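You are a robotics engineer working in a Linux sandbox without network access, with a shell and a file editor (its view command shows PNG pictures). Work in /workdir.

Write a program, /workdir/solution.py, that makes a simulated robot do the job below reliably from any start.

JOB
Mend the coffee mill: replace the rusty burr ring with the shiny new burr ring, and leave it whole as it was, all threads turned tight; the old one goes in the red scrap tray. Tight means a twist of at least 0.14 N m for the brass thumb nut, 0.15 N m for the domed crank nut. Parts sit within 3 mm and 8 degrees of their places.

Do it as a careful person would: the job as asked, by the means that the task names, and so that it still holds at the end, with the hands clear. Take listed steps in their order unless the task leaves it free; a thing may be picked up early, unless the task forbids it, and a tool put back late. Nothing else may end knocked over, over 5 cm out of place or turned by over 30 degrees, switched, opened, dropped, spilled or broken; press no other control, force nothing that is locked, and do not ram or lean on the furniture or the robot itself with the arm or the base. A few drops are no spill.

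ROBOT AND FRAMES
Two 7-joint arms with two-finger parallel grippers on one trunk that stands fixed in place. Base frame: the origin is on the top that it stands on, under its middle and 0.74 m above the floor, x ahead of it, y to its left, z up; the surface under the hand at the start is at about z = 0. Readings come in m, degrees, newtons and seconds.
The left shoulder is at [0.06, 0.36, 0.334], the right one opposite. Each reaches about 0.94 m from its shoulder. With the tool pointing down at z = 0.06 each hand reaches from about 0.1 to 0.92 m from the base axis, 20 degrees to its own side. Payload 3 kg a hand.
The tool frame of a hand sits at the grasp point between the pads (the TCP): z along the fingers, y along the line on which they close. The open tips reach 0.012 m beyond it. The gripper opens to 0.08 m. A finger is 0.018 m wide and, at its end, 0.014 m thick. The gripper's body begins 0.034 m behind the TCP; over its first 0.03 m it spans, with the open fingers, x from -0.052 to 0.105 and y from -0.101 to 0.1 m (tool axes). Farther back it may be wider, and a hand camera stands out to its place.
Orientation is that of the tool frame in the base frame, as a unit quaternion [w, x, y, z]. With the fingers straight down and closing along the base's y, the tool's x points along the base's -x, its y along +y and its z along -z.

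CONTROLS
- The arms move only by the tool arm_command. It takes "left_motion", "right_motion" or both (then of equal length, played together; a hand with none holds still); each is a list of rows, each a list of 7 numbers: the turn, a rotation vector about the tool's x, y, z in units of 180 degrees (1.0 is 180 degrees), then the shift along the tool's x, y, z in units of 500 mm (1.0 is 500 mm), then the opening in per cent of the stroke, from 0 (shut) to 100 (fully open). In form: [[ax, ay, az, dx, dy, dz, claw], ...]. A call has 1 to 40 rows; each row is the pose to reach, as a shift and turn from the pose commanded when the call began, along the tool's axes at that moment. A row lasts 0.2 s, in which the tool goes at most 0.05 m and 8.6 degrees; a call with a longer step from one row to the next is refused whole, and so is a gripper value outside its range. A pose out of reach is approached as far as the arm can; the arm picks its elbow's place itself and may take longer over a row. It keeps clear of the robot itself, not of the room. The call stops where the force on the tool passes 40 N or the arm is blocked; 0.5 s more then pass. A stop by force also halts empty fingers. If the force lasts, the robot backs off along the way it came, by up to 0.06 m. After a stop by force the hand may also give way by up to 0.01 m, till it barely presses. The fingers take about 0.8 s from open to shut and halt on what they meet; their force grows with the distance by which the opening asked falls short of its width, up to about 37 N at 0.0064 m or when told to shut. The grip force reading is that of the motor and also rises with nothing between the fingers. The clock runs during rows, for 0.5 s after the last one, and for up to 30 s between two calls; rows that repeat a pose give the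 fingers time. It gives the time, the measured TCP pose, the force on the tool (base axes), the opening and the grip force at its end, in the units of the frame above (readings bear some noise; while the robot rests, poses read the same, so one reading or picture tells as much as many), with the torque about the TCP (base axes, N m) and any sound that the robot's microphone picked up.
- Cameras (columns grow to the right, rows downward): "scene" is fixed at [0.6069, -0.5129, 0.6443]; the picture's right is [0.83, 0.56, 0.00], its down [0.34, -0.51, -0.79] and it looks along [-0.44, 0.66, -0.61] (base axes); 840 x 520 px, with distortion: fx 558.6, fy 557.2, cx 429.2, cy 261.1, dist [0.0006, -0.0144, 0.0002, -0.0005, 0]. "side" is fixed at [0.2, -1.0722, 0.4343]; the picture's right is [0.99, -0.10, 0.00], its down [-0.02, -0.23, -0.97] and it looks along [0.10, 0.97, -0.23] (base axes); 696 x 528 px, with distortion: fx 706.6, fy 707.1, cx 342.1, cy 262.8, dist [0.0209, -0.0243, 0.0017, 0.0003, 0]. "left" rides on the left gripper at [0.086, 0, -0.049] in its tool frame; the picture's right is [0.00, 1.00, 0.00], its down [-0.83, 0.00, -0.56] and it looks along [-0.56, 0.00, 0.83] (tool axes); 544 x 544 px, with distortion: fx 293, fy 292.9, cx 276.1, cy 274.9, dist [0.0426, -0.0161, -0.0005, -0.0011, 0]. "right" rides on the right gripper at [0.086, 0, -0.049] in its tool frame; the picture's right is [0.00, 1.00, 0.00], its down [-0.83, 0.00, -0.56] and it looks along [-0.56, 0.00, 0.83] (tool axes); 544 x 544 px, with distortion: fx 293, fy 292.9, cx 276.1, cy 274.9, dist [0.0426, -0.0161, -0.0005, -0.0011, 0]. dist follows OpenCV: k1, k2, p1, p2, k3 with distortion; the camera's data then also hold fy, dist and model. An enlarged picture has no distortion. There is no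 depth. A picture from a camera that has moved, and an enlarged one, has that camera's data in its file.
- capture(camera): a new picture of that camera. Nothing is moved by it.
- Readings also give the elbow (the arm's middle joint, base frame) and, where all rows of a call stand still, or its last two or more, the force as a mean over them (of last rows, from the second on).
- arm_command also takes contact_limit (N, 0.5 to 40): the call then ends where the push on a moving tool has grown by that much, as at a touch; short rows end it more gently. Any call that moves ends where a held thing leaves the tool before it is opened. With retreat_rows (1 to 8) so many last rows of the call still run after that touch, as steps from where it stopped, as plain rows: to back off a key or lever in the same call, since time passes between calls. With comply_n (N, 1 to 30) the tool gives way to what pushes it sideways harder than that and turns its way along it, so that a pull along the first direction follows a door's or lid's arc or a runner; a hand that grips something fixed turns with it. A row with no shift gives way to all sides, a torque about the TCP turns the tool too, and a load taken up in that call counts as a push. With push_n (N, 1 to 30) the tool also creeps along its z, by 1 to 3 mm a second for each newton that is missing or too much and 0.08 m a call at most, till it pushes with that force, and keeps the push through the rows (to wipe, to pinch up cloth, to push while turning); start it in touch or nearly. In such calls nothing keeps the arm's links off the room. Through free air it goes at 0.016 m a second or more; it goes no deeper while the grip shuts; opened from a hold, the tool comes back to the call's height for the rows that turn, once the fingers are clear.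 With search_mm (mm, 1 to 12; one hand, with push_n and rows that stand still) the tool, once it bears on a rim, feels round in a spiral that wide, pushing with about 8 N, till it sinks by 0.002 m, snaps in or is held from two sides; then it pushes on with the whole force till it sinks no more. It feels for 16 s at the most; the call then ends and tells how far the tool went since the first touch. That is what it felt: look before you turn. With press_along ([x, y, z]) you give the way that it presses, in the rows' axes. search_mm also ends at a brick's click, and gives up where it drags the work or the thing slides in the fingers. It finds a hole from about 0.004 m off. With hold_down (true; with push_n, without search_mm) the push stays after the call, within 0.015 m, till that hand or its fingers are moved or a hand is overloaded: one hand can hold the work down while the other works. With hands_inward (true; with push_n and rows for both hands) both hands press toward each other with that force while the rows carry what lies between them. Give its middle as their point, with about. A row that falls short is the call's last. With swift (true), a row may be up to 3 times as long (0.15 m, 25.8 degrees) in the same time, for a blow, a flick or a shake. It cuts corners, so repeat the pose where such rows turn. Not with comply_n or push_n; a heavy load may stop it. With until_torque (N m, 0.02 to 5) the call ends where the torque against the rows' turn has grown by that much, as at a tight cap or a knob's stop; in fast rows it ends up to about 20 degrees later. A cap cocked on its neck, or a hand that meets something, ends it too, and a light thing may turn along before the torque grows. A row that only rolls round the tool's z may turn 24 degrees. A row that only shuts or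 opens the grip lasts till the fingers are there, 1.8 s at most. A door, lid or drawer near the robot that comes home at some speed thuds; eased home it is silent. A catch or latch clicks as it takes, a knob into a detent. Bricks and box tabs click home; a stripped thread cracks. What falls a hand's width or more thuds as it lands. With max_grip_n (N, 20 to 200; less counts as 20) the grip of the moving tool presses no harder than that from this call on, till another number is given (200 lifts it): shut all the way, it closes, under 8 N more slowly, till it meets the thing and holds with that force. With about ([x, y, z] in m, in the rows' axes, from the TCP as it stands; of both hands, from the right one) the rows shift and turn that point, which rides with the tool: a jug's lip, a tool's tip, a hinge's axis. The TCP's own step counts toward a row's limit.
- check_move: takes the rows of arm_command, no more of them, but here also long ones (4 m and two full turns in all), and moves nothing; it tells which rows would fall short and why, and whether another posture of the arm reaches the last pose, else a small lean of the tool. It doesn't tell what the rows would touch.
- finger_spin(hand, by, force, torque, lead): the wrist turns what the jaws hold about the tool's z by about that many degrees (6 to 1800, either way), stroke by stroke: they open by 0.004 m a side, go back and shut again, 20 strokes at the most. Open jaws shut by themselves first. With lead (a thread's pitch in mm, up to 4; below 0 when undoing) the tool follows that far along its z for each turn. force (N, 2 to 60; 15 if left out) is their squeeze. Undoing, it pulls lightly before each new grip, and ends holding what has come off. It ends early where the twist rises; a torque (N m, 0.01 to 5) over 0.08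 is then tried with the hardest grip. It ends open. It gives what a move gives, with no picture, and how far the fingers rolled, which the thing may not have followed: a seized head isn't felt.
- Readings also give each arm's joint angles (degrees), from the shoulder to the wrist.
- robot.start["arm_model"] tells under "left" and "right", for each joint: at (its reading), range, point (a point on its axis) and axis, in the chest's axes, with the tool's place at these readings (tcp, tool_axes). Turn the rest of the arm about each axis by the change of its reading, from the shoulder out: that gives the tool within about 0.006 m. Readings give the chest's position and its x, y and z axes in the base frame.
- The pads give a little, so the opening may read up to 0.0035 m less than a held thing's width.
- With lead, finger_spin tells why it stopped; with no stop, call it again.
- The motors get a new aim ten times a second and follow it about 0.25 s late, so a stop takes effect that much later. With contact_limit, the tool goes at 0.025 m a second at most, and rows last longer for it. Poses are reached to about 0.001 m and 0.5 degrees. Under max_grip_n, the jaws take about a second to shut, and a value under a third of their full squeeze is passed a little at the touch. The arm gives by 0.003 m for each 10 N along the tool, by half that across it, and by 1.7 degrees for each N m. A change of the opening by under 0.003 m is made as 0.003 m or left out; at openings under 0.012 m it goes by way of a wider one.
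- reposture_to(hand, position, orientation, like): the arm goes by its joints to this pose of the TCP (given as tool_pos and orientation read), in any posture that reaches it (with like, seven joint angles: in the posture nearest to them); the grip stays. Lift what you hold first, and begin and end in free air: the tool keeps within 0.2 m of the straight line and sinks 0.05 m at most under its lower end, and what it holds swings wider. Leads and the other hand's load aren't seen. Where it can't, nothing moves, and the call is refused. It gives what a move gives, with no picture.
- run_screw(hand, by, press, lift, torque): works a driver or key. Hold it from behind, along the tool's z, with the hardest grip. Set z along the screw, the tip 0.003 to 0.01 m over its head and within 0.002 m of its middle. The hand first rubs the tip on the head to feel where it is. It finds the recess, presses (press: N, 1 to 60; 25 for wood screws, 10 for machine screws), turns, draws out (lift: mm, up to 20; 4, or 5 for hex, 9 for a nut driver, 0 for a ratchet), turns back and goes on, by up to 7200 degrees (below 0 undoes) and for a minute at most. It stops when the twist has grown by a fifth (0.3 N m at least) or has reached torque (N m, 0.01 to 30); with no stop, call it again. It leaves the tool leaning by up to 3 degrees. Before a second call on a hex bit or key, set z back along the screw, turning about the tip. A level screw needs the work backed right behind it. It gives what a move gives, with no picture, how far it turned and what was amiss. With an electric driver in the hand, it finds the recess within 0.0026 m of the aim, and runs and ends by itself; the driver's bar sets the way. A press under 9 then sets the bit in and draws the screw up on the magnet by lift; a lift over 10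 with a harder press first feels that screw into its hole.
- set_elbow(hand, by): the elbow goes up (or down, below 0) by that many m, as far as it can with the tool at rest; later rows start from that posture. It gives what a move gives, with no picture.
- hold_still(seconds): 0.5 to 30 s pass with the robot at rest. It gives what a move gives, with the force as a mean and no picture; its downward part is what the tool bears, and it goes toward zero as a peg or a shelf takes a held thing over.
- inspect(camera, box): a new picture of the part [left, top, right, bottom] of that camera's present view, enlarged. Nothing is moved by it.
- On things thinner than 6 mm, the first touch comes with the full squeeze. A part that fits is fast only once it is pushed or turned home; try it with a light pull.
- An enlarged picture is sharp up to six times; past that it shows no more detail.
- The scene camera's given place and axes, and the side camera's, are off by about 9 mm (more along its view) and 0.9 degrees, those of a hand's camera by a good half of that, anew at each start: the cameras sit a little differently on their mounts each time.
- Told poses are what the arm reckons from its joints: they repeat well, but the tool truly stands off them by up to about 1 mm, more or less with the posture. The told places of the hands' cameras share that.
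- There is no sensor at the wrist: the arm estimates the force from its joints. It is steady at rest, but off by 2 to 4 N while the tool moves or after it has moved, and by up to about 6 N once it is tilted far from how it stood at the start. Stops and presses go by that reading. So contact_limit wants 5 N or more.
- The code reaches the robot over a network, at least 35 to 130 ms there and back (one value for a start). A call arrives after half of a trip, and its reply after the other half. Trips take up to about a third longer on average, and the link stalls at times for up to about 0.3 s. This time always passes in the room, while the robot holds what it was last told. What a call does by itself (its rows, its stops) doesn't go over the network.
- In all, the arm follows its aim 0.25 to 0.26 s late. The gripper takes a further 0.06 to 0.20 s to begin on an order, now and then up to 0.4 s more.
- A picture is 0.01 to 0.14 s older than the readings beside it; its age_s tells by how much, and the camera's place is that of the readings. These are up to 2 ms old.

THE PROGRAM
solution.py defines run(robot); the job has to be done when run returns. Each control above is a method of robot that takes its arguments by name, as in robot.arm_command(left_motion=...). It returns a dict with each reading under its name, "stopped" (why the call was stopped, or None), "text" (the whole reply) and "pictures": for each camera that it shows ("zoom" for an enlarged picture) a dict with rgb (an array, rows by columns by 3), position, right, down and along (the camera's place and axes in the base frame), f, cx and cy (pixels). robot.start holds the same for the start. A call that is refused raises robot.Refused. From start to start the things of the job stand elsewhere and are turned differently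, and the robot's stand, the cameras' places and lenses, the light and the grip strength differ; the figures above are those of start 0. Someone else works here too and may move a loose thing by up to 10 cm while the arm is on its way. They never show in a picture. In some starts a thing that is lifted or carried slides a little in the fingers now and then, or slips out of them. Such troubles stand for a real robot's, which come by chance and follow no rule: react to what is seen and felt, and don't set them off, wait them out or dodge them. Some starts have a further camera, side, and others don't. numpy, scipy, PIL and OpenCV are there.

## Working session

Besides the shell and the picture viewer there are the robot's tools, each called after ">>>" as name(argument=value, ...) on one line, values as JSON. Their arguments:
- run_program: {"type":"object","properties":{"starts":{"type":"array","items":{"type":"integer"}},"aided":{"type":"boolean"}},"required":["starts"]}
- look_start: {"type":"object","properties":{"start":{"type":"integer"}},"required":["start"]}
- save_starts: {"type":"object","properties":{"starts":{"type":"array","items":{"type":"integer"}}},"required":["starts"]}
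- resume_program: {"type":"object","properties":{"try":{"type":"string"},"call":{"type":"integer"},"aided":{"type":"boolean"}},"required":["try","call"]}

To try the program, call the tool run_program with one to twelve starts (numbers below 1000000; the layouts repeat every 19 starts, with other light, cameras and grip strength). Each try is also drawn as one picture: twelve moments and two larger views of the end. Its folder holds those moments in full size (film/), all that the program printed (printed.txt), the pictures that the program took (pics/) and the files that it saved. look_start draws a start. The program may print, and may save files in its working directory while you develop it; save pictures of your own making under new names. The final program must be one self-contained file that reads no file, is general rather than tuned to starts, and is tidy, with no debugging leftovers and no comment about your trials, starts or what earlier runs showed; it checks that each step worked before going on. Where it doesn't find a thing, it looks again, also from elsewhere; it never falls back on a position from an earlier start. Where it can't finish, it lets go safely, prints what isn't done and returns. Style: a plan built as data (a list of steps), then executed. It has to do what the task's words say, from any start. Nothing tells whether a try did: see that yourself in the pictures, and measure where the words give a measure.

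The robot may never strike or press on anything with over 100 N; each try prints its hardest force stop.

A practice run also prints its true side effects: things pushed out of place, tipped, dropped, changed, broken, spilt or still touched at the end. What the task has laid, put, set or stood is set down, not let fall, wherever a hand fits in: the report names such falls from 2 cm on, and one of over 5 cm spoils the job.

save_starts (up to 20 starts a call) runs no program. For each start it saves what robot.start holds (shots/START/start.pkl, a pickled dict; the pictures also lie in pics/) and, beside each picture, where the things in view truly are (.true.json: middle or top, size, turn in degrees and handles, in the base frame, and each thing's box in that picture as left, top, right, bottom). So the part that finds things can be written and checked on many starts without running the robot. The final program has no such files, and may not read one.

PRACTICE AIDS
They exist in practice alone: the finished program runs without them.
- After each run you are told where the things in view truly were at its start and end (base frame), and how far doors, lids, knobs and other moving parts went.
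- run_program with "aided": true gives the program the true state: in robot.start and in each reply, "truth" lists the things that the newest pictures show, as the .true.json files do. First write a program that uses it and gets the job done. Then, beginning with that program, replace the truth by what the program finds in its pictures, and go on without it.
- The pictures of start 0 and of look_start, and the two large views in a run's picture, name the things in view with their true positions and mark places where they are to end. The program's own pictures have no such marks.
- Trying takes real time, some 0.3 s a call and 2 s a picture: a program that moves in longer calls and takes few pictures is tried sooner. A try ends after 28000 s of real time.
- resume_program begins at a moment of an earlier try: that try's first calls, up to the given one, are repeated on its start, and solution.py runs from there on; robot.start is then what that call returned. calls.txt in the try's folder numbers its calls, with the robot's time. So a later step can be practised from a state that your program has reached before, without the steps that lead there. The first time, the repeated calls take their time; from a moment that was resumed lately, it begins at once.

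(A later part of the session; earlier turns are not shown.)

>>> run_program(starts=[0,1,2,3,4,7,8,9], aided=true)

```text
start 0: the program ran to its end; ended at 1262 s after 777 calls; force stops 0; side effects: cm nut1 is still touched; picture: runs/030_start0/film.png
truly, at the start (base frame, m): coffee mill box middle [0.241, 0.198, 0.087], turned -144.0 degrees; grounds drawer middle [0.231, 0.211, 0.031], turned -144.0 degrees; shiny new burr ring middle [0.106, 0.12, 0.011], turned -4.0 degrees; copper hopper middle [0.241, 0.198, 0.118], turned -99.0 degrees; mill crank middle [0.208, 0.175, 0.166], turned -144.0 degrees; brass thumb nut middle [0.23, 0.131, 0.103], turned -144.0 degrees; brass thumb nut middle [0.252, 0.266, 0.103], turned -144.0 degrees; domed crank nut middle [0.241, 0.198, 0.171], turned -144.0 degrees; scrap top [0.283, -0.126, 0.004], turned -125.0 degrees; leaflet middle [0.587, 0.307, 0.133], turned -70.0 degrees
truly, at the end (base frame, m): coffee mill box middle [0.245, 0.192, 0.087], turned -147.0 degrees; grounds drawer middle [0.237, 0.206, 0.031], turned -147.0 degrees; shiny new burr ring middle [0.246, 0.192, 0.093], turned 34.0 degrees; copper hopper middle [0.246, 0.192, 0.118], turned -102.0 degrees; mill crank middle [0.447, -0.165, 0.019], turned -120.0 degrees; brass thumb nut middle [0.231, 0.126, 0.103], turned 47.0 degrees; brass thumb nut middle [0.261, 0.258, 0.245], turned 81.0 degrees; domed crank nut middle [0.22, -0.008, 0.01], turned 10.0 degrees; rusty burr ring middle [0.294, -0.107, 0.015], turned 90.0 degrees; scrap top [0.283, -0.126, 0.004], turned -125.0 degrees; leaflet middle [0.587, 0.307, 0.133], turned -70.0 degrees
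screw on the second thumb nut: the second thumb nut does not go home
screw on the second thumb nut: the second thumb nut does not go home
screw on the second thumb nut: the second thumb nut does not go home
screw on the second thumb nut: the second thumb nut does not go home
Not done: screw on the second thumb nut; fit the crank; screw on the domed nut

start 1: the program ran to its end; ended at 1333 s after 725 calls; force stops 0; side effects: none; picture: runs/030_start1/film.png
truly, at the start (base frame, m): coffee mill box middle [0.21, 0.128, 0.087], turned -113.0 degrees; grounds drawer middle [0.195, 0.134, 0.031], turned -113.0 degrees; shiny new burr ring middle [0.19, -0.068, 0.011], turned -121.0 degrees; copper hopper middle [0.21, 0.128, 0.118], turned -68.0 degrees; mill crank middle [0.194, 0.091, 0.166], turned -113.0 degrees; brass thumb nut middle [0.235, 0.065, 0.103], turned -113.0 degrees; brass thumb nut middle [0.184, 0.191, 0.103], turned -113.0 degrees; domed crank nut middle [0.21, 0.128, 0.171], turned -113.0 degrees; scrap top [0.334, -0.085, 0.004], turned 10.0 degrees; leaflet middle [0.653, 0.033, 0.133], turned -90.0 degrees
truly, at the end (base frame, m): coffee mill box middle [0.21, 0.129, 0.087], turned -113.0 degrees; grounds drawer middle [0.196, 0.136, 0.031], turned -113.0 degrees; shiny new burr ring middle [0.211, 0.129, 0.093], turned 67.0 degrees; copper hopper middle [0.21, 0.129, 0.118], turned -68.0 degrees; mill crank middle [0.231, 0.164, 0.165], turned 60.0 degrees; brass thumb nut middle [0.235, 0.066, 0.103], turned 83.0 degrees; brass thumb nut middle [0.185, 0.192, 0.103], turned 84.0 degrees; domed crank nut middle [0.21, 0.129, 0.17], turned -26.0 degrees; scrap top [0.334, -0.085, 0.004], turned 10.0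 degrees; red scrap tray middle [0.334, -0.085, 0.011], turned 10.0 degrees
fit the crank: the coffee mill is not where it was
fit the crank: the crank does not go home
The mill is mended.

start 2: the program ran to its end; ended at 1084 s after 550 calls; force stops 0; side effects: none; picture: runs/030_start2/film.png
truly, at the start (base frame, m): coffee mill box middle [0.399, 0.042, 0.087], turned -89.0 degrees; grounds drawer middle [0.383, 0.042, 0.031], turned -89.0 degrees; shiny new burr ring middle [0.293, -0.081, 0.011], turned -68.0 degrees; copper hopper middle [0.399, 0.042, 0.118], turned -44.0 degrees; mill crank middle [0.4, 0.002, 0.166], turned -89.0 degrees; brass thumb nut middle [0.448, -0.005, 0.103], turned -89.0 degrees; brass thumb nut middle [0.35, 0.089, 0.103], turned -89.0 degrees; domed crank nut middle [0.399, 0.042, 0.171], turned -89.0 degrees; rusty burr ring middle [0.399, 0.042, 0.093], turned -89.0 degrees; scrap top [0.176, -0.129, 0.004], turned -72.0 degrees; leaflet middle [0.603, 0.057, 0.133], turned -86.0 degrees
truly, at the end (base frame, m): coffee mill box middle [0.398, 0.042, 0.087], turned -90.0 degrees; grounds drawer middle [0.382, 0.042, 0.031], turned -90.0 degrees; shiny new burr ring middle [0.397, 0.042, 0.093], turned -90.0 degrees; copper hopper middle [0.398, 0.042, 0.118], turned -44.0 degrees; mill crank middle [0.184, 0.136, 0.019], turned -60.0 degrees; brass thumb nut middle [0.446, -0.006, 0.103], turned -77.0 degrees; brass thumb nut middle [0.35, 0.089, 0.103], turned 103.0 degrees; domed crank nut middle [0.388, 0.221, 0.01], turned 148.0 degrees; rusty burr ring middle [0.174, -0.13, 0.015], turned 30.0 degrees; scrap top [0.176, -0.129, 0.004], turned -72.0 degrees; red scrap tray middle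 [0.176, -0.129, 0.011], turned -72.0 degrees
fit the hopper: the hopper is not where it was
screw on the first thumb nut: the first thumb nut does not get tight
fit the crank: the crank is not where it was
fit the crank: the crank is not where it was
fit the crank: the crank is not where it was
fit the crank: the crank is not where it was
Not done: fit the crank; screw on the domed nut

start 3: the program ran to its end; ended at 898 s after 438 calls; force stops 3, the hardest at 45 N; side effects: none; picture: runs/030_start3/film.png
truly, at the start (base frame, m): coffee mill box middle [0.275, 0.17, 0.087], turned -64.0 degrees; grounds drawer middle [0.26, 0.163, 0.031], turned -64.0 degrees; shiny new burr ring middle [0.262, -0.001, 0.011], turned 11.0 degrees; copper hopper middle [0.275, 0.17, 0.118], turned -19.0 degrees; mill crank middle [0.292, 0.134, 0.166], turned -64.0 degrees; brass thumb nut middle [0.339, 0.148, 0.103], turned -64.0 degrees; brass thumb nut middle [0.211, 0.192, 0.103], turned -64.0 degrees; domed crank nut middle [0.275, 0.17, 0.171], turned -64.0 degrees; rusty burr ring middle [0.275, 0.17, 0.093], turned -64.0 degrees; scrap top [0.176, -0.197, 0.004], turned -63.0 degrees; leaflet middle [0.49, 0.045, 0.133], turned -92.0 degrees
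truly, at the end (base frame, m): coffee mill box middle [0.273, 0.171, 0.087], turned -63.0 degrees; grounds drawer middle [0.26, 0.165, 0.031], turned -64.0 degrees; shiny new burr ring middle [0.273, 0.172, 0.093], turned 117.0 degrees; copper hopper middle [0.273, 0.171, 0.118], turned -18.0 degrees; mill crank middle [0.544, -0.451, 0.019], turned -151.0 degrees; brass thumb nut middle [0.338, 0.15, 0.103], turned -49.0 degrees; brass thumb nut middle [0.208, 0.192, 0.103], turned 144.0 degrees; domed crank nut middle [0.1, 0.136, 0.01], turned 144.0 degrees; rusty burr ring middle [0.166, -0.178, 0.015], turned 90.0 degrees; scrap top [0.176, -0.197, 0.004], turned -63.0 degrees
fit the hopper: the hopper is not where it was
fit the crank: the crank is not where it was
fit the crank: the right arm was stopped: stopped (right hand): the force on the tool passed its limit at 40 N (the readings are from after the stop); the commanded pose is now the measured one
fit the crank: the right arm was stopped: stopped (right hand): the force on the tool passed its limit at 45 N (the readings are from after the stop); the commanded pose is now the measured one
fit the crank: the right arm was stopped: stopped (right hand): the force on the tool passed its limit at 40 N (the readings are from after the stop); the commanded pose is now the measured one
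Not done: fit the crank; screw on the domed nut

start 4: the program ran to its end; ended at 516 s after 259 calls; force stops 0; side effects: none; picture: runs/030_start4/film.png
truly, at the start (base frame, m): coffee mill box middle [0.206, 0.02, 0.087], turned -76.0 degrees; grounds drawer middle [0.19, 0.016, 0.031], turned -76.0 degrees; shiny new burr ring middle [0.089, -0.128, 0.011], turned -68.0 degrees; copper hopper middle [0.206, 0.02, 0.118], turned -31.0 degrees; mill crank middle [0.216, -0.019, 0.166], turned -76.0 degrees; brass thumb nut middle [0.264, -0.015, 0.103], turned -76.0 degrees; brass thumb nut middle [0.148, 0.055, 0.103], turned -76.0 degrees; domed crank nut middle [0.206, 0.02, 0.171], turned -76.0 degrees; scrap top [0.331, -0.286, 0.004], turned -84.0 degrees; leaflet middle [0.554, 0.088, 0.133], turned -98.0 degrees; red scrap tray middle [0.331, -0.286, 0.011], turned -84.0 degrees
truly, at the end (base frame, m): coffee mill box middle [0.206, 0.021, 0.087], turned -74.0 degrees; grounds drawer middle [0.192, 0.018, 0.031], turned -74.0 degrees; shiny new burr ring middle [0.089, -0.128, 0.011], turned -68.0 degrees; copper hopper middle [0.521, -0.259, 0.028], turned -150.0 degrees; mill crank middle [0.316, 0.164, 0.019], turned -90.0 degrees; brass thumb nut middle [0.352, -0.116, 0.008], turned 15.0 degrees; brass thumb nut middle [0.194, 0.198, 0.008], turned 153.0 degrees; domed crank nut middle [0.364, 0.111, 0.01], turned -99.0 degrees; rusty burr ring middle [0.33, -0.286, 0.015], turned 180.0 degrees; scrap top [0.331, -0.286, 0.004], turned -84.0 degrees; red scrap tray middle [0.331, -0.286, 0.011], turned -84.0 degrees
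take off the crank: the crank is not where it was
fit the new burr ring: the hand finds no way there
fit the new burr ring: the hand finds no way there
fit the new burr ring: the hand finds no way there
fit the new burr ring: the hand finds no way there
Not done: fit the new burr ring; fit the hopper; screw on the first thumb nut; screw on the second thumb nut; fit the crank; screw on the domed nut

start 7: the program ran to its end; ended at 1091 s after 549 calls; force stops 0; side effects: cm crank is still touched; picture: runs/030_start7/film.png
truly, at the start (base frame, m): coffee mill box middle [0.359, 0.208, 0.087], turned -77.0 degrees; grounds drawer middle [0.344, 0.204, 0.031], turned -77.0 degrees; shiny new burr ring middle [0.286, 0.073, 0.011], turned -162.0 degrees; copper hopper middle [0.359, 0.208, 0.118], turned -32.0 degrees; mill crank middle [0.368, 0.168, 0.166], turned -77.0 degrees; brass thumb nut middle [0.417, 0.171, 0.103], turned -77.0 degrees; brass thumb nut middle [0.302, 0.244, 0.103], turned -77.0 degrees; domed crank nut middle [0.359, 0.208, 0.171], turned -77.0 degrees; rusty burr ring middle [0.359, 0.208, 0.093], turned -77.0 degrees; scrap top [0.138, 0.01, 0.004], turned 162.0 degrees; leaflet middle [0.587, 0.208, 0.133], turned -97.0 degrees
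truly, at the end (base frame, m): coffee mill box middle [0.359, 0.209, 0.087], turned -77.0 degrees; grounds drawer middle [0.344, 0.207, 0.031], turned -77.0 degrees; shiny new burr ring middle [0.359, 0.21, 0.093], turned 103.0 degrees; copper hopper middle [0.359, 0.209, 0.118], turned -32.0 degrees; mill crank middle [0.318, 0.199, 0.263], turned -167.0 degrees; brass thumb nut middle [0.417, 0.173, 0.103], turned 55.0 degrees; brass thumb nut middle [0.302, 0.246, 0.103], turned 132.0 degrees; domed crank nut middle [0.184, 0.16, 0.01], turned 116.0 degrees; rusty burr ring middle [0.137, 0.009, 0.015], turned 60.0 degrees; scrap top [0.138, 0.01, 0.004], turned 162.0 degrees; leaflet middle [0.587, 0.208, 0.133], turned -97.0 degrees; red scrap tray middle [0.138, 0.01, 0.011], turned 162.0 degrees
fit the crank: the coffee mill is not where it was
fit the crank: the coffee mill is not where it was
fit the crank: the coffee mill is not where it was
fit the crank: the coffee mill is not where it was
Not done: fit the crank; screw on the domed nut

start 8: the program ran to its end; ended at 150 s after 135 calls; force stops 0; side effects: cm top is still touched; picture: runs/030_start8/film.png
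truly, at the start (base frame, m): coffee mill box middle [0.259, 0.105, 0.087], turned -108.0 degrees; grounds drawer middle [0.244, 0.11, 0.031], turned -108.0 degrees; shiny new burr ring middle [0.14, -0.045, 0.011], turned 103.0 degrees; copper hopper middle [0.259, 0.105, 0.118], turned -63.0 degrees; mill crank middle [0.247, 0.066, 0.166], turned -108.0 degrees; brass thumb nut middle [0.29, 0.044, 0.103], turned -108.0 degrees; brass thumb nut middle [0.228, 0.165, 0.103], turned -108.0 degrees; domed crank nut middle [0.259, 0.105, 0.171], turned -108.0 degrees; rusty burr ring middle [0.259, 0.105, 0.093], turned -108.0 degrees; scrap top [0.316, -0.133, 0.004], turned -50.0 degrees; leaflet middle [0.567, 0.069, 0.133], turned -83.0 degrees; red scrap tray middle [0.316, -0.133, 0.011], turned -50.0 degrees
truly, at the end (base frame, m): coffee mill box middle [0.259, 0.105, 0.087], turned -108.0 degrees; grounds drawer middle [0.244, 0.11, 0.031], turned -108.0 degrees; shiny new burr ring middle [0.14, -0.045, 0.011], turned 103.0 degrees; copper hopper middle [0.259, 0.105, 0.118], turned -63.0 degrees; mill crank middle [0.246, 0.065, 0.163], turned -108.0 degrees; brass thumb nut middle [0.29, 0.044, 0.103], turned -108.0 degrees; brass thumb nut middle [0.228, 0.165, 0.103], turned -108.0 degrees; domed crank nut middle [0.259, 0.105, 0.256], turned -91.0 degrees; rusty burr ring middle [0.259, 0.105, 0.093], turned -108.0 degrees; scrap top [0.316, -0.133, 0.004], turned -50.0 degrees; leaflet middle [0.567, 0.069, 0.133], turned -83.0 degrees; red scrap tray middle [0.316, -0.133, 0.011], turned -50.0 degrees
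take off the domed nut: the hand finds no way there
take off the domed nut: the hand finds no way there
take off the domed nut: the hand finds no way there
take off the domed nut: the hand finds no way there
Not done: take off the domed nut; take off the crank; take off the first thumb nut; take off the second thumb nut; take off the hopper; scrap the rusty burr ring; fit the new burr ring; fit the hopper; screw on the first thumb nut; screw on the second thumb nut; fit the crank; screw on the domed nut

start 9: the program ran to its end; ended at 1686 s after 1307 calls; force stops 0; side effects: none; picture: runs/030_start9/film.png
truly, at the start (base frame, m): coffee mill box middle [0.185, 0.121, 0.087], turned -42.0 degrees; grounds drawer middle [0.174, 0.109, 0.031], turned -42.0 degrees; shiny new burr ring middle [0.388, 0.109, 0.011], turned 154.0 degrees; copper hopper middle [0.185, 0.121, 0.118], turned 3.0 degrees; mill crank middle [0.214, 0.093, 0.166], turned -42.0 degrees; brass thumb nut middle [0.252, 0.124, 0.103], turned -42.0 degrees; brass thumb nut middle [0.117, 0.118, 0.103], turned -42.0 degrees; domed crank nut middle [0.185, 0.121, 0.171], turned -42.0 degrees; rusty burr ring middle [0.185, 0.121, 0.093], turned -42.0 degrees; scrap top [0.251, -0.158, 0.004], turned -53.0 degrees; leaflet middle [0.573, 0.0, 0.133], turned -83.0 degrees
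truly, at the end (base frame, m): coffee mill box middle [0.184, 0.12, 0.087], turned -44.0 degrees; grounds drawer middle [0.174, 0.109, 0.031], turned -45.0 degrees; shiny new burr ring middle [0.184, 0.12, 0.093], turned 136.0 degrees; copper hopper middle [0.184, 0.12, 0.118], turned 1.0 degrees; mill crank middle [0.459, -0.063, 0.011], turned -87.0 degrees; brass thumb nut middle [0.252, 0.121, 0.103], turned 137.0 degrees; brass thumb nut middle [0.116, 0.118, 0.103], turned 167.0 degrees; domed crank nut middle [0.291, 0.256, 0.01], turned -165.0 degrees; rusty burr ring middle [0.238, -0.142, 0.015], turned 90.0 degrees; scrap top [0.251, -0.158, 0.004], turned -53.0 degrees; leaflet middle [0.573, 0.0, 0.133], turned -83.0 degrees
screw on the first thumb nut: the first thumb nut does not go home
screw on the first thumb nut: the first thumb nut does not go home
screw on the first thumb nut: the first thumb nut does not go home
screw on the second thumb nut: the second thumb nut does not go home
fit the crank: the right arm was stopped: stopped in row 5 (right hand): the held thing left the tool; the commanded pose is now the measured one
fit the crank: the crank was not found
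fit the crank: the crank was not found
fit the crank: the crank was not found
Not done: fit the crank; screw on the domed nut
```

View /workdir/runs/030_start1/film.png

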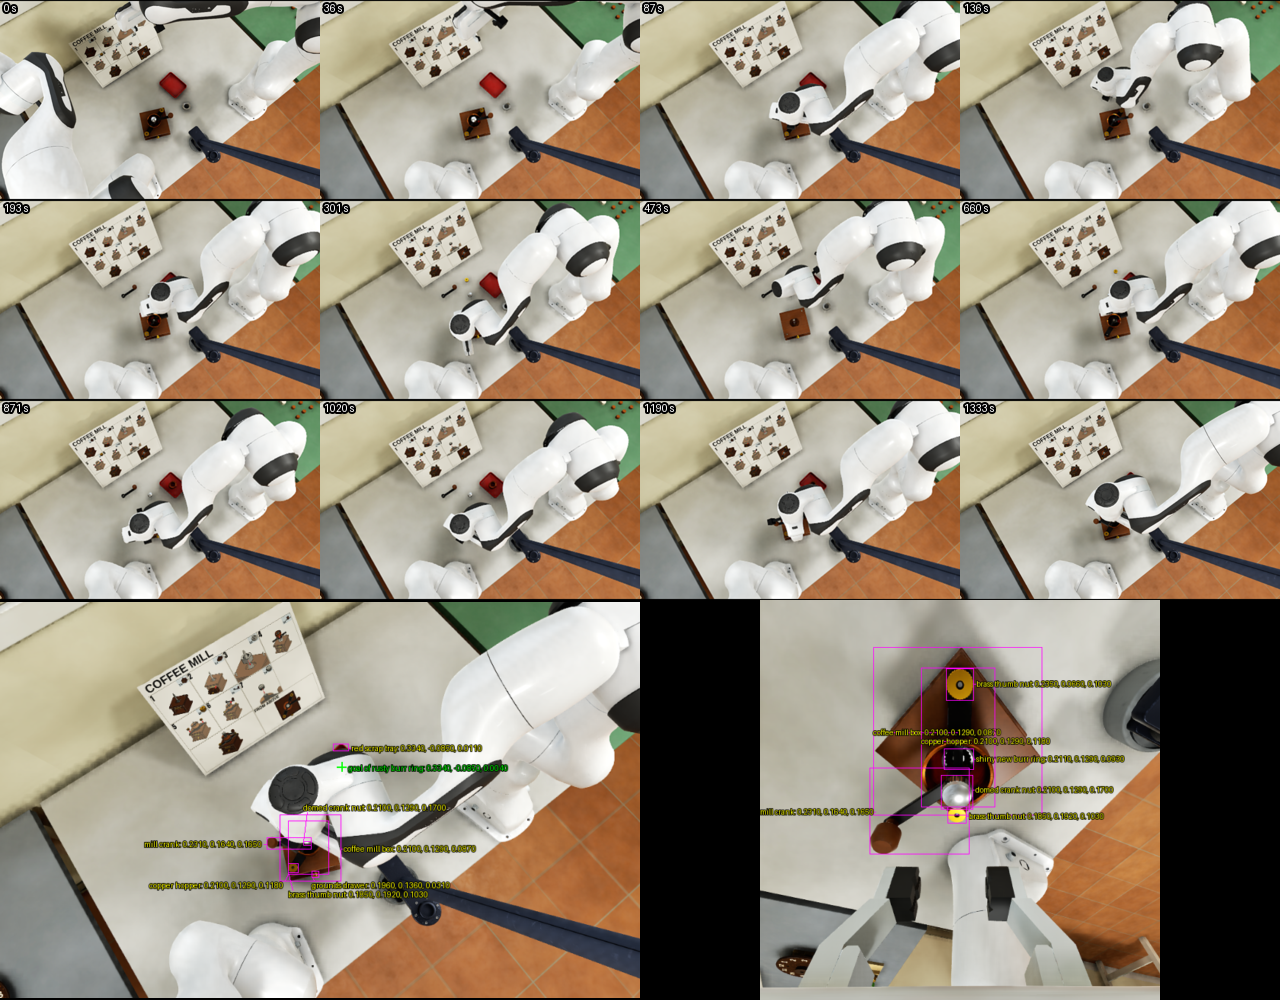

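```bash
cd /workdir; ls runs/030_start1 runs/030_start1/pics | head -30; grep -v '^    #' runs/030_start1/log.txt | grep -v '^        T' | cut -c1-220 | head -230
```

```text
runs/030_start1:
calls.txt
dbg.pkl
film
film.png
log.txt
pics
printed.txt
solution.py

runs/030_start1/pics:
000_left.json
000_left.png
000_right.json
000_right.png
000_scene.json
000_scene.png
000_side.json
000_side.png
009_zoom.json
009_zoom.png
015_zoom.json
015_zoom.png
021_zoom.json
021_zoom.png
028_zoom.json
028_zoom.png
030_zoom.json
030_zoom.png
032_zoom.json
STEP survey  call 0 t0
  travel  merit 1.99 to (0.3291,-0.1396,0.4600|-170.0,158.0) end (0.3291,-0.1396,0.4600|-170.0,158.0) q[ 35. -25.  -1. 123.   9. 102.  24.]
  =guesses coffee mill ['(0.2160,0.1160,0.0000|72.0,0.0)']
  =guesses leaflet ['(0.6600,0.0200,0.0000|66.0,0.0)', '(0.5640,0.0280,0.0000|-93.0,0.0)']
  travel  merit 1.98 to (0.3291,0.2004,0.4600|-170.0,158.0) end (0.3291,0.2004,0.4600|-170.0,158.0) q[ 61.  23.  -3.  67.  18. 104.  50.]
  =guesses coffee mill ['(0.2120,0.1240,0.0000|66.0,0.0)']
  =guesses leaflet ['(0.5640,0.0240,0.0000|-87.0,0.0)']
  find coffee mill 
  =guesses coffee mill ['(0.2120,0.1240,0.0000|66.0,0.0)']
  travel  merit 1.98 to (0.2711,0.1344,0.4600|-170.0,158.0) end (0.2711,0.1344,0.4600|-170.0,158.0) q[62.  4. -2. 93. 17. 97. 50.]
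  =best_match coffee mill (0.2129,0.1233,0.0000|-113.2,0.0) ([18], 0.51) was (0.2120,0.1240,0.0000|66.0,0.0)
  calibrate  
  travel  merit 1.99 to (0.2129,0.1233,0.2400|-137.6,180.0) end (0.2129,0.1233,0.2400|2.4,180.0) q[ 70.   0.   3. 133.  -0.  47.  30.]
  =calibrate  (0.2103,0.1285,0.0000|-113.1,0.0) [ 4.5  3.  -6.1][ 0.6  0.2 -0.1] ([24, 26, 28], 0.72)
  =guesses leaflet ['(0.5560,0.0320,0.0000|-87.0,0.0)']
  find scrap tray 
  =guesses scrap tray ['(0.3320,-0.0840,0.0000|6.0,0.0)', '(0.3680,-0.0760,0.0000|6.0,0.0)', '(0.2960,-0.0880,0.0000|12.0,0.0)']
  travel  merit 1.99 to (0.3911,-0.0736,0.4600|-170.0,158.0) end (0.3911,-0.0736,0.4600|-170.0,158.0) q[ 35.  -9.   1. 108.  10. 101.  26.]
  =best_match scrap tray (0.3331,-0.0843,0.0000|-170.1,0.0) ([34], 0.83) was None
  find new burr ring 
  =guesses new burr ring ['(0.1880,-0.0680,0.0000|0.0,0.0)', '(0.7560,0.3640,0.0000|0.0,0.0)', '(0.7560,0.3120,0.0000|0.0,0.0)']
  travel  merit 1.99 to (0.2471,-0.0576,0.4600|-170.0,158.0) end (0.2471,-0.0576,0.4600|-170.0,158.0) q[ 50. -26.  -0. 125.  14.  98.  40.]
  =best_match new burr ring (0.1892,-0.0674,0.0000|59.6,0.0) ([39], 0.74) was None
STEP lay_aside domed nut call 39 t39.3
  take_off domed nut 
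  travel  merit 1.85 to (0.2103,0.1285,0.2600|-153.1,180.0) end (0.2103,0.1285,0.1743|-46.1,180.0) q[ 78.  -1.  -6. 131.  -0.  50.  46.]
  =best_match coffee mill (0.2104,0.1286,0.0000|-113.0,0.0) ([44, 46], 0.73) was (0.2103,0.1285,0.0000|-113.1,0.0)
  unscrew domed nut 
  =seen_in_fingers  domed nut [-0.6  0.1 -0.5][-0.1  0.5  0.2] ([60], 0.8) inside [-0.  -0.  13.1]
  park  
  travel  merit 1.96 to (0.3640,0.0520,0.2600|-60.0,180.0) end (0.3640,0.0520,0.0161|-60.0,180.0) q[ 53.  -1.   1. 131.   0.  50. -66.]
  =seen_in_fingers  domed nut [-0.6  0.1 -0.5][-0.1  0.5  0.2] ([67], 0.71) slide [-0. -0.  0.][ 0.  -0.   0.1]
  =lower  True err [ 0.6  0.  -0.2] F[-0.7 -0.3  0.4] domed nut
  =best_match domed nut (0.3644,0.0525,0.0000|119.7,0.0) ([74], 0.78) was (0.3646,0.0521,0.0000|119.7,0.0)
STEP lay_aside crank call 74 t138.4
  take_off crank 
  travel  merit 2.00 to (0.2104,0.1286,0.2600|-53.0,180.0) end (0.2104,0.1286,0.1610|-113.0,180.0) q[ 72.  -1.   1. 131.   0.  50. -54.]
  =best_match coffee mill (0.2104,0.1290,0.0000|-112.9,0.0) ([80, 82], 0.69) was (0.2104,0.1286,0.0000|-113.0,0.0)
  =seen_in_fingers  crank [ 0.9  0.3 -1.6][-0.1 -3.4  0.3] ([87], 0.78) inside [ 0.1  0.  14.5]
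  park  
  travel  merit 1.99 to (0.4480,0.1766,0.2600|-90.0,180.0) end (0.4480,0.1766,0.0175|-90.0,180.0) q[ 55.  23.  -1.  97.   1.  59. -36.]
  =seen_in_fingers  crank [ 0.9 -0.1 -1.6][ 0.2 -3.5  0.5] ([94], 0.78) slide [-0.  -0.4  0. ][ 0.2 -0.1  0.2]
  =lower  True err [ 0.6 -0.1 -0.2] F[-0.4 -0.7  1.1] crank
  =best_match crank (0.4489,0.1770,0.0000|-90.2,0.0) ([101], 0.74) was (0.4486,0.1764,0.0000|-90.2,0.0)
STEP lay_aside first thumb nut call 101 t169.6
  take_off first thumb nut 
  travel  merit 2.00 to (0.2104,0.1290,0.2600|-55.4,180.0) end (0.2359,0.0660,0.1140|-20.4,180.0) q[ 72.  -1.   1. 131.   0.  50. -52.]
  =best_match coffee mill (0.2105,0.1286,0.0000|-112.9,0.0) ([107, 109], 0.76) was (0.2104,0.1290,0.0000|-112.9,0.0)
  unscrew first thumb nut 
  =seen_in_fingers  first thumb nut [-0.3  0.1 -0.8][-0.   0.1 -0. ] ([125], 0.83) inside [ 0.2 -0.  19.2]
  park  
  travel  merit 1.98 to (0.4481,0.0162,0.2600|-120.0,180.0) end (0.4481,0.0162,0.0222|-120.0,180.0) q[ 46.   4.  -2. 125.   0.  51. -16.]
  =seen_in_fingers  first thumb nut [-0.4  0.1 -0.8][-0.   0.3 -0. ] ([132], 0.83) slide [-0.1  0.   0. ][-0.   0.1 -0. ]
  =lower  True err [-0.1 -0.1  0. ] F[0.5 1.5 1.7] first thumb nut
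  =best_match first thumb nut (0.4488,0.0171,0.0000|60.0,0.0) ([139], 0.75) was (0.4479,0.0159,0.0000|60.0,0.0)
STEP lay_aside second thumb nut call 139 t287.7
  take_off second thumb nut 
  travel  merit 2.00 to (0.2105,0.1286,0.2600|-55.4,180.0) end (0.1849,0.1916,0.1140|-20.4,180.0) q[ 72.  -1.   1. 131.   0.  50. -52.]
  =best_match coffee mill (0.2107,0.1279,0.0000|-112.5,0.0) ([145, 147], 0.75) was (0.2105,0.1286,0.0000|-112.9,0.0)
  unscrew second thumb nut 
  =seen_in_fingers  second thumb nut [-0.5  0.1 -1.2][0.  0.2 0. ] ([163], 0.84) inside [-0.   0.  19.1]
  park  
  travel  merit 1.99 to (0.4600,-0.0560,0.2600|-120.0,180.0) end (0.4600,-0.0560,0.0221|-120.0,180.0) q[ 38.  -2.  -1. 133.  -0.  50. -23.]
  =seen_in_fingers  second thumb nut [-0.3  0.1 -1.3][0.  0.4 0. ] ([170], 0.85) slide [ 0.2  0.  -0.1][-0.   0.2 -0. ]
  =lower  True err [-0.1 -0.1 -0.1] F[-1.6  0.3  0.5] second thumb nut
  =best_match second thumb nut (0.4607,-0.0549,0.0000|59.7,0.0) ([177], 0.79) was (0.4599,-0.0561,0.0000|59.7,0.0)
STEP lay_aside hopper call 177 t404.6
  take_off hopper 
  travel  merit 1.85 to (0.2107,0.1279,0.2600|-157.5,180.0) end (0.2107,0.1279,0.1450|142.5,180.0) q[ -9.  -8.  81. 131.  10.  50.  43.]
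  =best_match coffee mill (0.2106,0.1285,0.0000|-112.6,0.0) ([183, 185], 0.77) was (0.2107,0.1279,0.0000|-112.5,0.0)
  =seen_in_fingers  hopper [-0.8  0.1  1.6][-0.1 -0.1  0.8] ([190], 0.57) inside [-0.1  0.  55.1]
  park  
  travel  merit 1.89 to (0.4240,-0.2601,0.2600|-120.0,180.0) end (0.4240,-0.2601,0.0581|-120.0,180.0) q[ 15. -24.  -0. 155.  -0.  49. -45.]
  =seen_in_fingers  hopper [-0.8 -0.   1.5][-0.1  0.   1. ] ([197], 0.59) slide [ 0.  -0.1 -0.1][0.  0.1 0.2]
  =lower  True err [ 0.  -0.1  0.5] F[ 1.  -0.1  0.6] hopper
  =best_match hopper (0.4246,-0.2597,0.0000|29.5,0.0) ([204], 0.62) was (0.4243,-0.2603,0.0000|30.0,0.0)
STEP scrap rusty burr ring call 204 t440.3
  take_off rusty burr ring 
  travel  merit 1.99 to (0.2129,0.1341,0.2600|-112.6,135.0) end (0.2129,0.1341,0.1060|-112.6,135.0) q[ 69.  28.   3.  89.   2. 107.   5.]
  =best_match coffee mill (0.2103,0.1280,0.0000|-112.6,0.0) ([210], 0.88) was (0.2106,0.1285,0.0000|-112.6,0.0)
  =seen_in_fingers  rusty burr ring [-1.9  0.1  0.2][-0.   1.2  0.3] ([215], 0.67) inside [-12.4   0.   21.2]
  travel  merit 1.34 to (0.3331,-0.0780,0.2600|-90.0,135.0) end (0.3331,-0.0780,0.0308|-90.0,135.0) q[ 57.   2.   0. 128. -22.  90. -24.]
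  =seen_in_fingers  rusty burr ring [-1.3  0.1 -0.5][ 0.1 -0.6 -0.2] ([222], 0.67) slide [ 0.6  0.  -0.6][ 0.1 -1.8 -0.5]
  =lower  True err [ 0.9  0.2 -0.1] F[-0.3 -0.1 -1.3] rusty burr ring
  =best_match rusty burr ring (0.3343,-0.0833,0.0040|89.8,0.0) ([229], 0.62) was (0.3340,-0.0840,0.0040|89.8,0.0)
STEP refit new burr ring call 229 t473.1
  pick_up new burr ring 
  travel  merit 0.46 to (0.1892,-0.0674,0.2600|14.6,180.0) end (0.1892,-0.0674,0.2600|-45.4,180.0) q[  20.  -51.   47.  162.   39.   64. -159.]
  =best_match new burr ring (0.1902,-0.0681,0.0000|59.5,0.0) ([236, 238], 0.56) was (0.1892,-0.0674,0.0000|59.6,0.0)
  =seen_in_fingers  new burr ring [-1.4  0.1  0.7][ 0.2 -0.7  0.5] ([243], 0.63) inside [-0.1 -0.  16. ]
  park  
  travel  merit 1.95 to (0.4839,-0.1400,0.2600|-165.0,180.0) end (0.4839,-0.1400,0.0190|-165.0,180.0) q[ 30.  -7.  -3. 138.  -0.  49.  13.]
  =seen_in_fingers  new burr ring [-1.4  0.1  0.7][ 0.2 -0.8  0.6] ([249], 0.58) slide [0. 0. 0.][-0.  -0.   0.1]
  =lower  True err [0.9 0.3 0.6] F[-1.5  1.2  0.1] new burr ring
  =best_match new burr ring (0.4853,-0.1394,0.0000|-59.9,0.0) ([256], 0.65) was (0.4849,-0.1397,0.0000|-59.9,0.0)
  pick_up new burr ring 
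  travel  merit 1.14 to (0.4823,-0.1342,0.2600|-59.9,135.0) end (0.4823,-0.1342,0.2600|-59.9,135.0) q[ 45.   0.  -2. 133. -48.  68. -50.]
  =best_match new burr ring (0.4847,-0.1394,0.0000|-59.8,0.0) ([263], 0.71) was (0.4853,-0.1394,0.0000|-59.9,0.0)
  =seen_in_fingers  new burr ring [-0.9  0.1 -0.1][ 0.1  0.1 -0.2] ([268], 0.7) inside [-12.4   0.   20.4]
  insert new burr ring 
  travel  merit 1.99 to (0.2126,0.1335,0.2600|-112.6,135.0) end (0.2126,0.1335,0.1060|-112.6,135.0) q[ 69.  28.   3.  90.   2. 107.   5.]
  =best_match coffee mill (0.2103,0.1282,0.0000|-112.6,0.0) ([275], 0.95) was (0.2103,0.1280,0.0000|-112.6,0.0)
  =seen_in_fingers  new burr ring [-2.  -0.2  1.2][ 0.1 -1.3 -1.2] ([276], 0.73) slide [-1.1 -0.3  1.3][-0.  -1.4 -1. ]
  =lower  True err [0.1 0.3 0.1] F[ 0.9 -1.4  2.6] new burr ring
  =best_match coffee mill (0.2104,0.1282,0.0000|-112.6,0.0) ([285], 0.84) was (0.2103,0.1282,0.0000|-112.6,0.0)
  =confirm new burr ring [-0.2  0.2  0.5][-0.6 -0.8 -0. ] ([285], 0.9)
STEP refit hopper call 285 t553.4
  pick_up hopper 
  travel  merit 1.92 to (0.4246,-0.2597,0.2600|-90.5,180.0) end (0.4246,-0.2597,0.2600|-150.5,180.0) q[ 16. -24.  -0. 155.  -0.  49. -74.]
  =best_match hopper (0.4246,-0.2596,0.0000|29.4,0.0) ([291, 293], 0.63) was (0.4246,-0.2597,0.0000|29.5,0.0)
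  =seen_in_fingers  hopper [0.1 0.  0.8][ 0.1 -0.4 -0.6] ([298], 0.59) inside [ 0.6  0.  54.5]
  insert hopper 
  travel  merit 1.78 to (0.2104,0.1282,0.2600|52.4,180.0) end (0.2104,0.1282,0.1450|112.4,180.0) q[ -15.   38.   94.  128.  -44.   63. -128.]
  =best_match coffee mill (0.2106,0.1286,0.0000|-112.6,0.0) ([306, 308], 0.67) was (0.2104,0.1282,0.0000|-112.6,0.0)
  =seen_in_fingers  hopper [0.2 0.1 0.8][ 0.1 -0.3 -0.6] ([309], 0.64) slide [0.1 0.  0. ][0.  0.1 0. ]
  =lower  False err [-0.  -0.7  8.9] F[-1.  -0.2 -4.3] hopper
  =lower  False err [-0.8 -0.1  9. ] F[-0.1  1.3 -3.1] hopper
  =lower  False err [ 0.1 -0.9  9.4] F[-2.9 -5.3 -2.3] hopper
  =lower  False err [ 1.2 -0.6  9.3] F[ 0.  -6.9 -0.7] hopper
  =lower  False err [0.5 0.1 9.3] F[ 0.6 -2.9 -1.3] hopper
  =lower  False err [0.1 0.7 9. ] F[ 2.3 -2.1 -2.1] hopper
  =lower  True err [-1.   0.6  0.5] F[ 0.7  0.3 -1.6] hopper
  =best_match coffee mill (0.2104,0.1293,0.0000|-112.4,0.0) ([342], 0.73) was (0.2106,0.1286,0.0000|-112.6,0.0)
  =confirm hopper [ 0.1 -0.2 -1.6][-0.1  0.2  0.3] ([342], 0.73)
STEP refit first thumb nut call 342 t627.5
  pick_up first thumb nut 
  travel  merit 2.00 to (0.4488,0.0171,0.2600|-60.0,180.0) end (0.4488,0.0171,0.2600|-120.0,180.0) q[ 42.   4.   2. 125.  -0.  51. -76.]
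  =best_match first thumb nut (0.4480,0.0169,0.0000|60.0,0.0) ([349, 351], 0.6) was (0.4488,0.0171,0.0000|60.0,0.0)
  =seen_in_fingers  first thumb nut [ 0.5  0.1 -0.4][ 0.  -0.9 -0.1] ([356], 0.83) inside [ 0.1 -0.  18.7]
  insert first thumb nut 
  travel  merit 2.00 to (0.2104,0.1293,0.2600|40.1,180.0) end (0.2365,0.0665,0.1140|-114.9,180.0) q[  74.   -1.   -1.  131.   -0.   50. -147.]
  =best_match coffee mill (0.2108,0.1289,0.0000|-112.3,0.0) ([363, 365], 0.74) was (0.2104,0.1293,0.0000|-112.4,0.0)
  =seen_in_fingers  first thumb nut [ 0.3  0.1 -0.7][ 0.   1.  -0.2] ([366], 0.84) slide [-0.2  0.  -0.3][ 0.   1.9 -0. ]
  =lower  False err [0.2 0.3 4.8] F[0.  1.  0.3] first thumb nut
  =lower  False err [-0.3 -0.2  4.4] F[ 0.2  1.7 -1.1] first thumb nut
  =lower  False err [-0.1  0.1  4.9] F[-0.1 -0.3  0.7] first thumb nut
  =lower  False err [ 0.2 -0.2  4.5] F[-0.5 -1.1 -0.6] first thumb nut
  =lower  True err [-0.  -0.2 -0.4] F[-0.3  0.2  0.7] first thumb nut
  screw_down first thumb nut 
  =twist first thumb nut 48 -> 0.015
  =twist first thumb nut 48 -> -0.035
  =twist first thumb nut 48 -> -0.015
  =twist first thumb nut 48 -> 0.000
  =twist first thumb nut 48 -> 0.080
  =twist first thumb nut 48 -> 0.070
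  =twist first thumb nut 48 -> 0.065
  =twist first thumb nut 48 -> 0.055
  =twist first thumb nut 48 -> 0.113
  =twist first thumb nut 24 -> 0.040
  =twist first thumb nut 48 -> 0.080
  =twist first thumb nut 48 -> 0.147
  =twist first thumb nut 24 -> 0.180
  =best_match coffee mill (0.2126,0.1282,0.0000|-112.9,0.0) ([425], 0.77) was (0.2108,0.1289,0.0000|-112.3,0.0)
  =confirm first thumb nut [-0.1  0.3  1.7][-0.  -1.1 -0. ] ([425], 0.84)
STEP refit second thumb nut call 425 t818.3
  pick_up second thumb nut 
  travel  merit 2.00 to (0.4607,-0.0549,0.2600|-60.3,180.0) end (0.4607,-0.0549,0.2600|-120.3,180.0) q[ 35.  -2.   2. 133.   0.  50. -83.]
  =best_match second thumb nut (0.4600,-0.0549,0.0000|59.7,0.0) ([431, 433], 0.69) was (0.4607,-0.0549,0.0000|59.7,0.0)
  =seen_in_fingers  second thumb nut [ 0.7  0.  -0.6][ 0.  -0.9 -0. ] ([438], 0.79) inside [-0.2 -0.  18.8]
  insert second thumb nut 
  travel  merit 2.00 to (0.2126,0.1282,0.2600|39.6,180.0) end (0.1869,0.1912,0.1140|-115.4,180.0) q[  73.   -1.   -1.  131.   -0.   50. -147.]
  =best_match coffee mill (0.2126,0.1284,0.0000|-112.8,0.0) ([445, 447], 0.77) was (0.2126,0.1282,0.0000|-112.9,0.0)
  =seen_in_fingers  second thumb nut [ 0.5  0.1 -0.9][ 0.1  1.1 -0. ] ([448], 0.85) slide [-0.1  0.  -0.3][0.1 2.  0. ]
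  =lower  False err [-0.8  0.3  4.8] F[ 0.5 -1.2  0.6] second thumb nut
  =lower  False err [-0.1  0.7  5.9] F[-0.3 -1.  -0.9] second thumb nut
  =lower  False err [ 0.2 -0.2  6.1] F[0.8 0.8 1. ] second thumb nut
  =lower  False err [-0.1 -0.1  4.9] F[-1.2 -1.1 -0.9] second thumb nut
  =lower  True err [-0.6  0.1 -0. ] F[-0.7  1.   1. ] second thumb nut
  screw_down second thumb nut 
  =twist second thumb nut 48 -> 0.020
  =twist second thumb nut 48 -> -0.010
  =twist second thumb nut 48 -> -0.005
  =twist second thumb nut 48 -> 0.083
  =twist second thumb nut 48 -> 0.060
  =twist second thumb nut 48 -> 0.098
  =twist second thumb nut 24 -> 0.066
  =twist second thumb nut 48 -> 0.030
  =twist second thumb nut 48 -> 0.203
  =twist second thumb nut 24 -> -0.005
  =twist second thumb nut 48 -> 0.189
  =twist second thumb nut 24 -> 0.010
  =twist second thumb nut 48 -> 0.075
  =twist second thumb nut 48 -> 0.251
  =twist second thumb nut 24 -> 0.074
  =twist second thumb nut 48 -> 0.085
  =twist second thumb nut 48 -> 0.045
  =twist second thumb nut 48 -> 0.132
  =twist second thumb nut 24 -> 0.234
  =best_match coffee mill (0.2111,0.1291,0.0000|-112.9,0.0) ([519], 0.76) was (0.2126,0.1284,0.0000|-112.8,0.0)
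  =confirm second thumb nut [ 0.1 -0.1  0.4][-0.1 -0.  -0. ] ([519], 0.82)
STEP refit crank call 519 t1028.7
  pick_up crank 
  travel  merit 1.99 to (0.4489,0.1770,0.2600|-30.2,180.0) end (0.4489,0.1770,0.2600|-90.2,180.0) q[ 51.  24.   3.  97.  -2.  60. -95.]
  =best_match crank (0.4490,0.1767,0.0000|-89.9,0.0) ([525, 527], 0.53) was (0.4489,0.1770,0.0000|-90.2,0.0)
  =seen_in_fingers  crank [ 1.1 -0.1 -0.9][ 0.1 -0.3  0.9] ([532], 0.6) inside [-0.1 -0.  14.5]
  insert crank 
  travel  merit 2.00 to (0.2111,0.1291,0.2600|-52.9,180.0) end (0.2111,0.1291,0.1610|-112.9,180.0) q[ 72.  -1.   1. 131.   0.  50. -54.]
  =best_match coffee mill (0.2108,0.1289,0.0000|-113.0,0.0) ([539, 541], 0.34) was (0.2111,0.1291,0.0000|-112.9,0.0)
  =best_match coffee mill (0.2108,0.1289,0.0000|-113.0,0.0) ([539, 541], 0.34) was (0.2111,0.1291,0.0000|-112.9,0.0)
PRINT fit the crank: the coffee mill is not where it was
  recover  
STEP refit crank call 543 t1055.8
  insert crank 
  find coffee mill 
  travel  merit 1.98 to (0.2702,0.1395,0.4600|-170.0,158.0) end (0.2702,0.1395,0.4600|-170.0,158.0) q[63.  5. -3. 92. 17. 97. 50.]
  =guesses coffee mill []
  travel  merit 1.99 to (0.3291,-0.1396,0.4600|-170.0,158.0) end (0.3291,-0.1396,0.4600|-170.0,158.0) q[ 35. -25.  -1. 123.   9. 102.  24.]
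  =guesses coffee mill ['(0.2080,0.1280,0.0000|63.0,0.0)']
  travel  merit 1.98 to (0.2671,0.1384,0.4600|-170.0,158.0) end (0.2671,0.1384,0.4600|-170.0,158.0) q[63.  5. -2. 93. 17. 96. 50.]
  =best_match coffee mill (0.2096,0.1293,0.0000|67.0,0.0) ([558], 0.51) was (0.2111,0.1291,0.0000|-112.9,0.0)
  travel  merit 1.97 to (0.2096,0.1293,0.2600|7.0,180.0) end (0.2096,0.1293,0.1610|67.0,180.0) q[  76.   -1.   -3.  131.   -0.   50. -114.]
  =best_match coffee mill (0.2112,0.1293,0.0000|67.1,0.0) ([563, 565], 0.45) was (0.2096,0.1293,0.0000|67.0,0.0)
  =best_match coffee mill (0.2112,0.1293,0.0000|67.1,0.0) ([563, 565], 0.45) was (0.2096,0.1293,0.0000|67.0,0.0)
  =seen_in_fingers  crank [ 1.  -0.  -0.9][0.1 0.8 0.8] ([566], 0.81) slide [-0.1  0.1  0.1][-0.   1.1 -0.1]
  =lower  False err [-0.2  0.1 24.1] F[ 1.2 -0.4 -1.4] crank
  =lower  False err [ 0.   0.3 23.9] F[ 0.6 -0.2 -2. ] crank
  =lower  False err [-0.9 -1.9  2.5] F[-0.9 -1.4 -0.8] crank
  =lower  False err [-0.8 -1.3  2.5] F[-5.  -8.6  6.1] crank
  =lower  False err [-0.4 -0.9  3. ] F[-3.4 -5.3  4.9] crank
  =lower  False err [-0.5 -0.3  2.6] F[-2.6 -5.8  5.9] crank
  =lower  False err [-0.8 -0.4  2.2] F[-1.3 -5.8  4.8] crank
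  =lower  False err [-2.2 -1.6  3.1] F[ 0.3 -1.1 -1.2] crank
  =lower  False err [-0.5  0.2  2.7] F[-4.5 -8.   4.1] crank
  =lower  False err [-0.1  0.2  2.6] F[-3.8 -7.5  3.7] crank
  =lower  False err [ 0.  -0.3  2.6] F[-2.3 -8.4  6.7] crank
  =lower  False err [ 0.9 -0.2  3.2] F[ 0.7 -8.5  3.3] crank
  =lower  False err [1.  0.3 2.6] F[  0.6 -10.7   6.3] crank
  =lower  False err [0.1 0.  2.1] F[-2.4 -6.4  5.6] crank
  =lower  False err [0.1 0.6 2. ] F[-1.1 -4.4  3.8] crank
  =lower  False err [-0.3  0.9  2.7] F[-3.7 -2.7  4.2] crank
```

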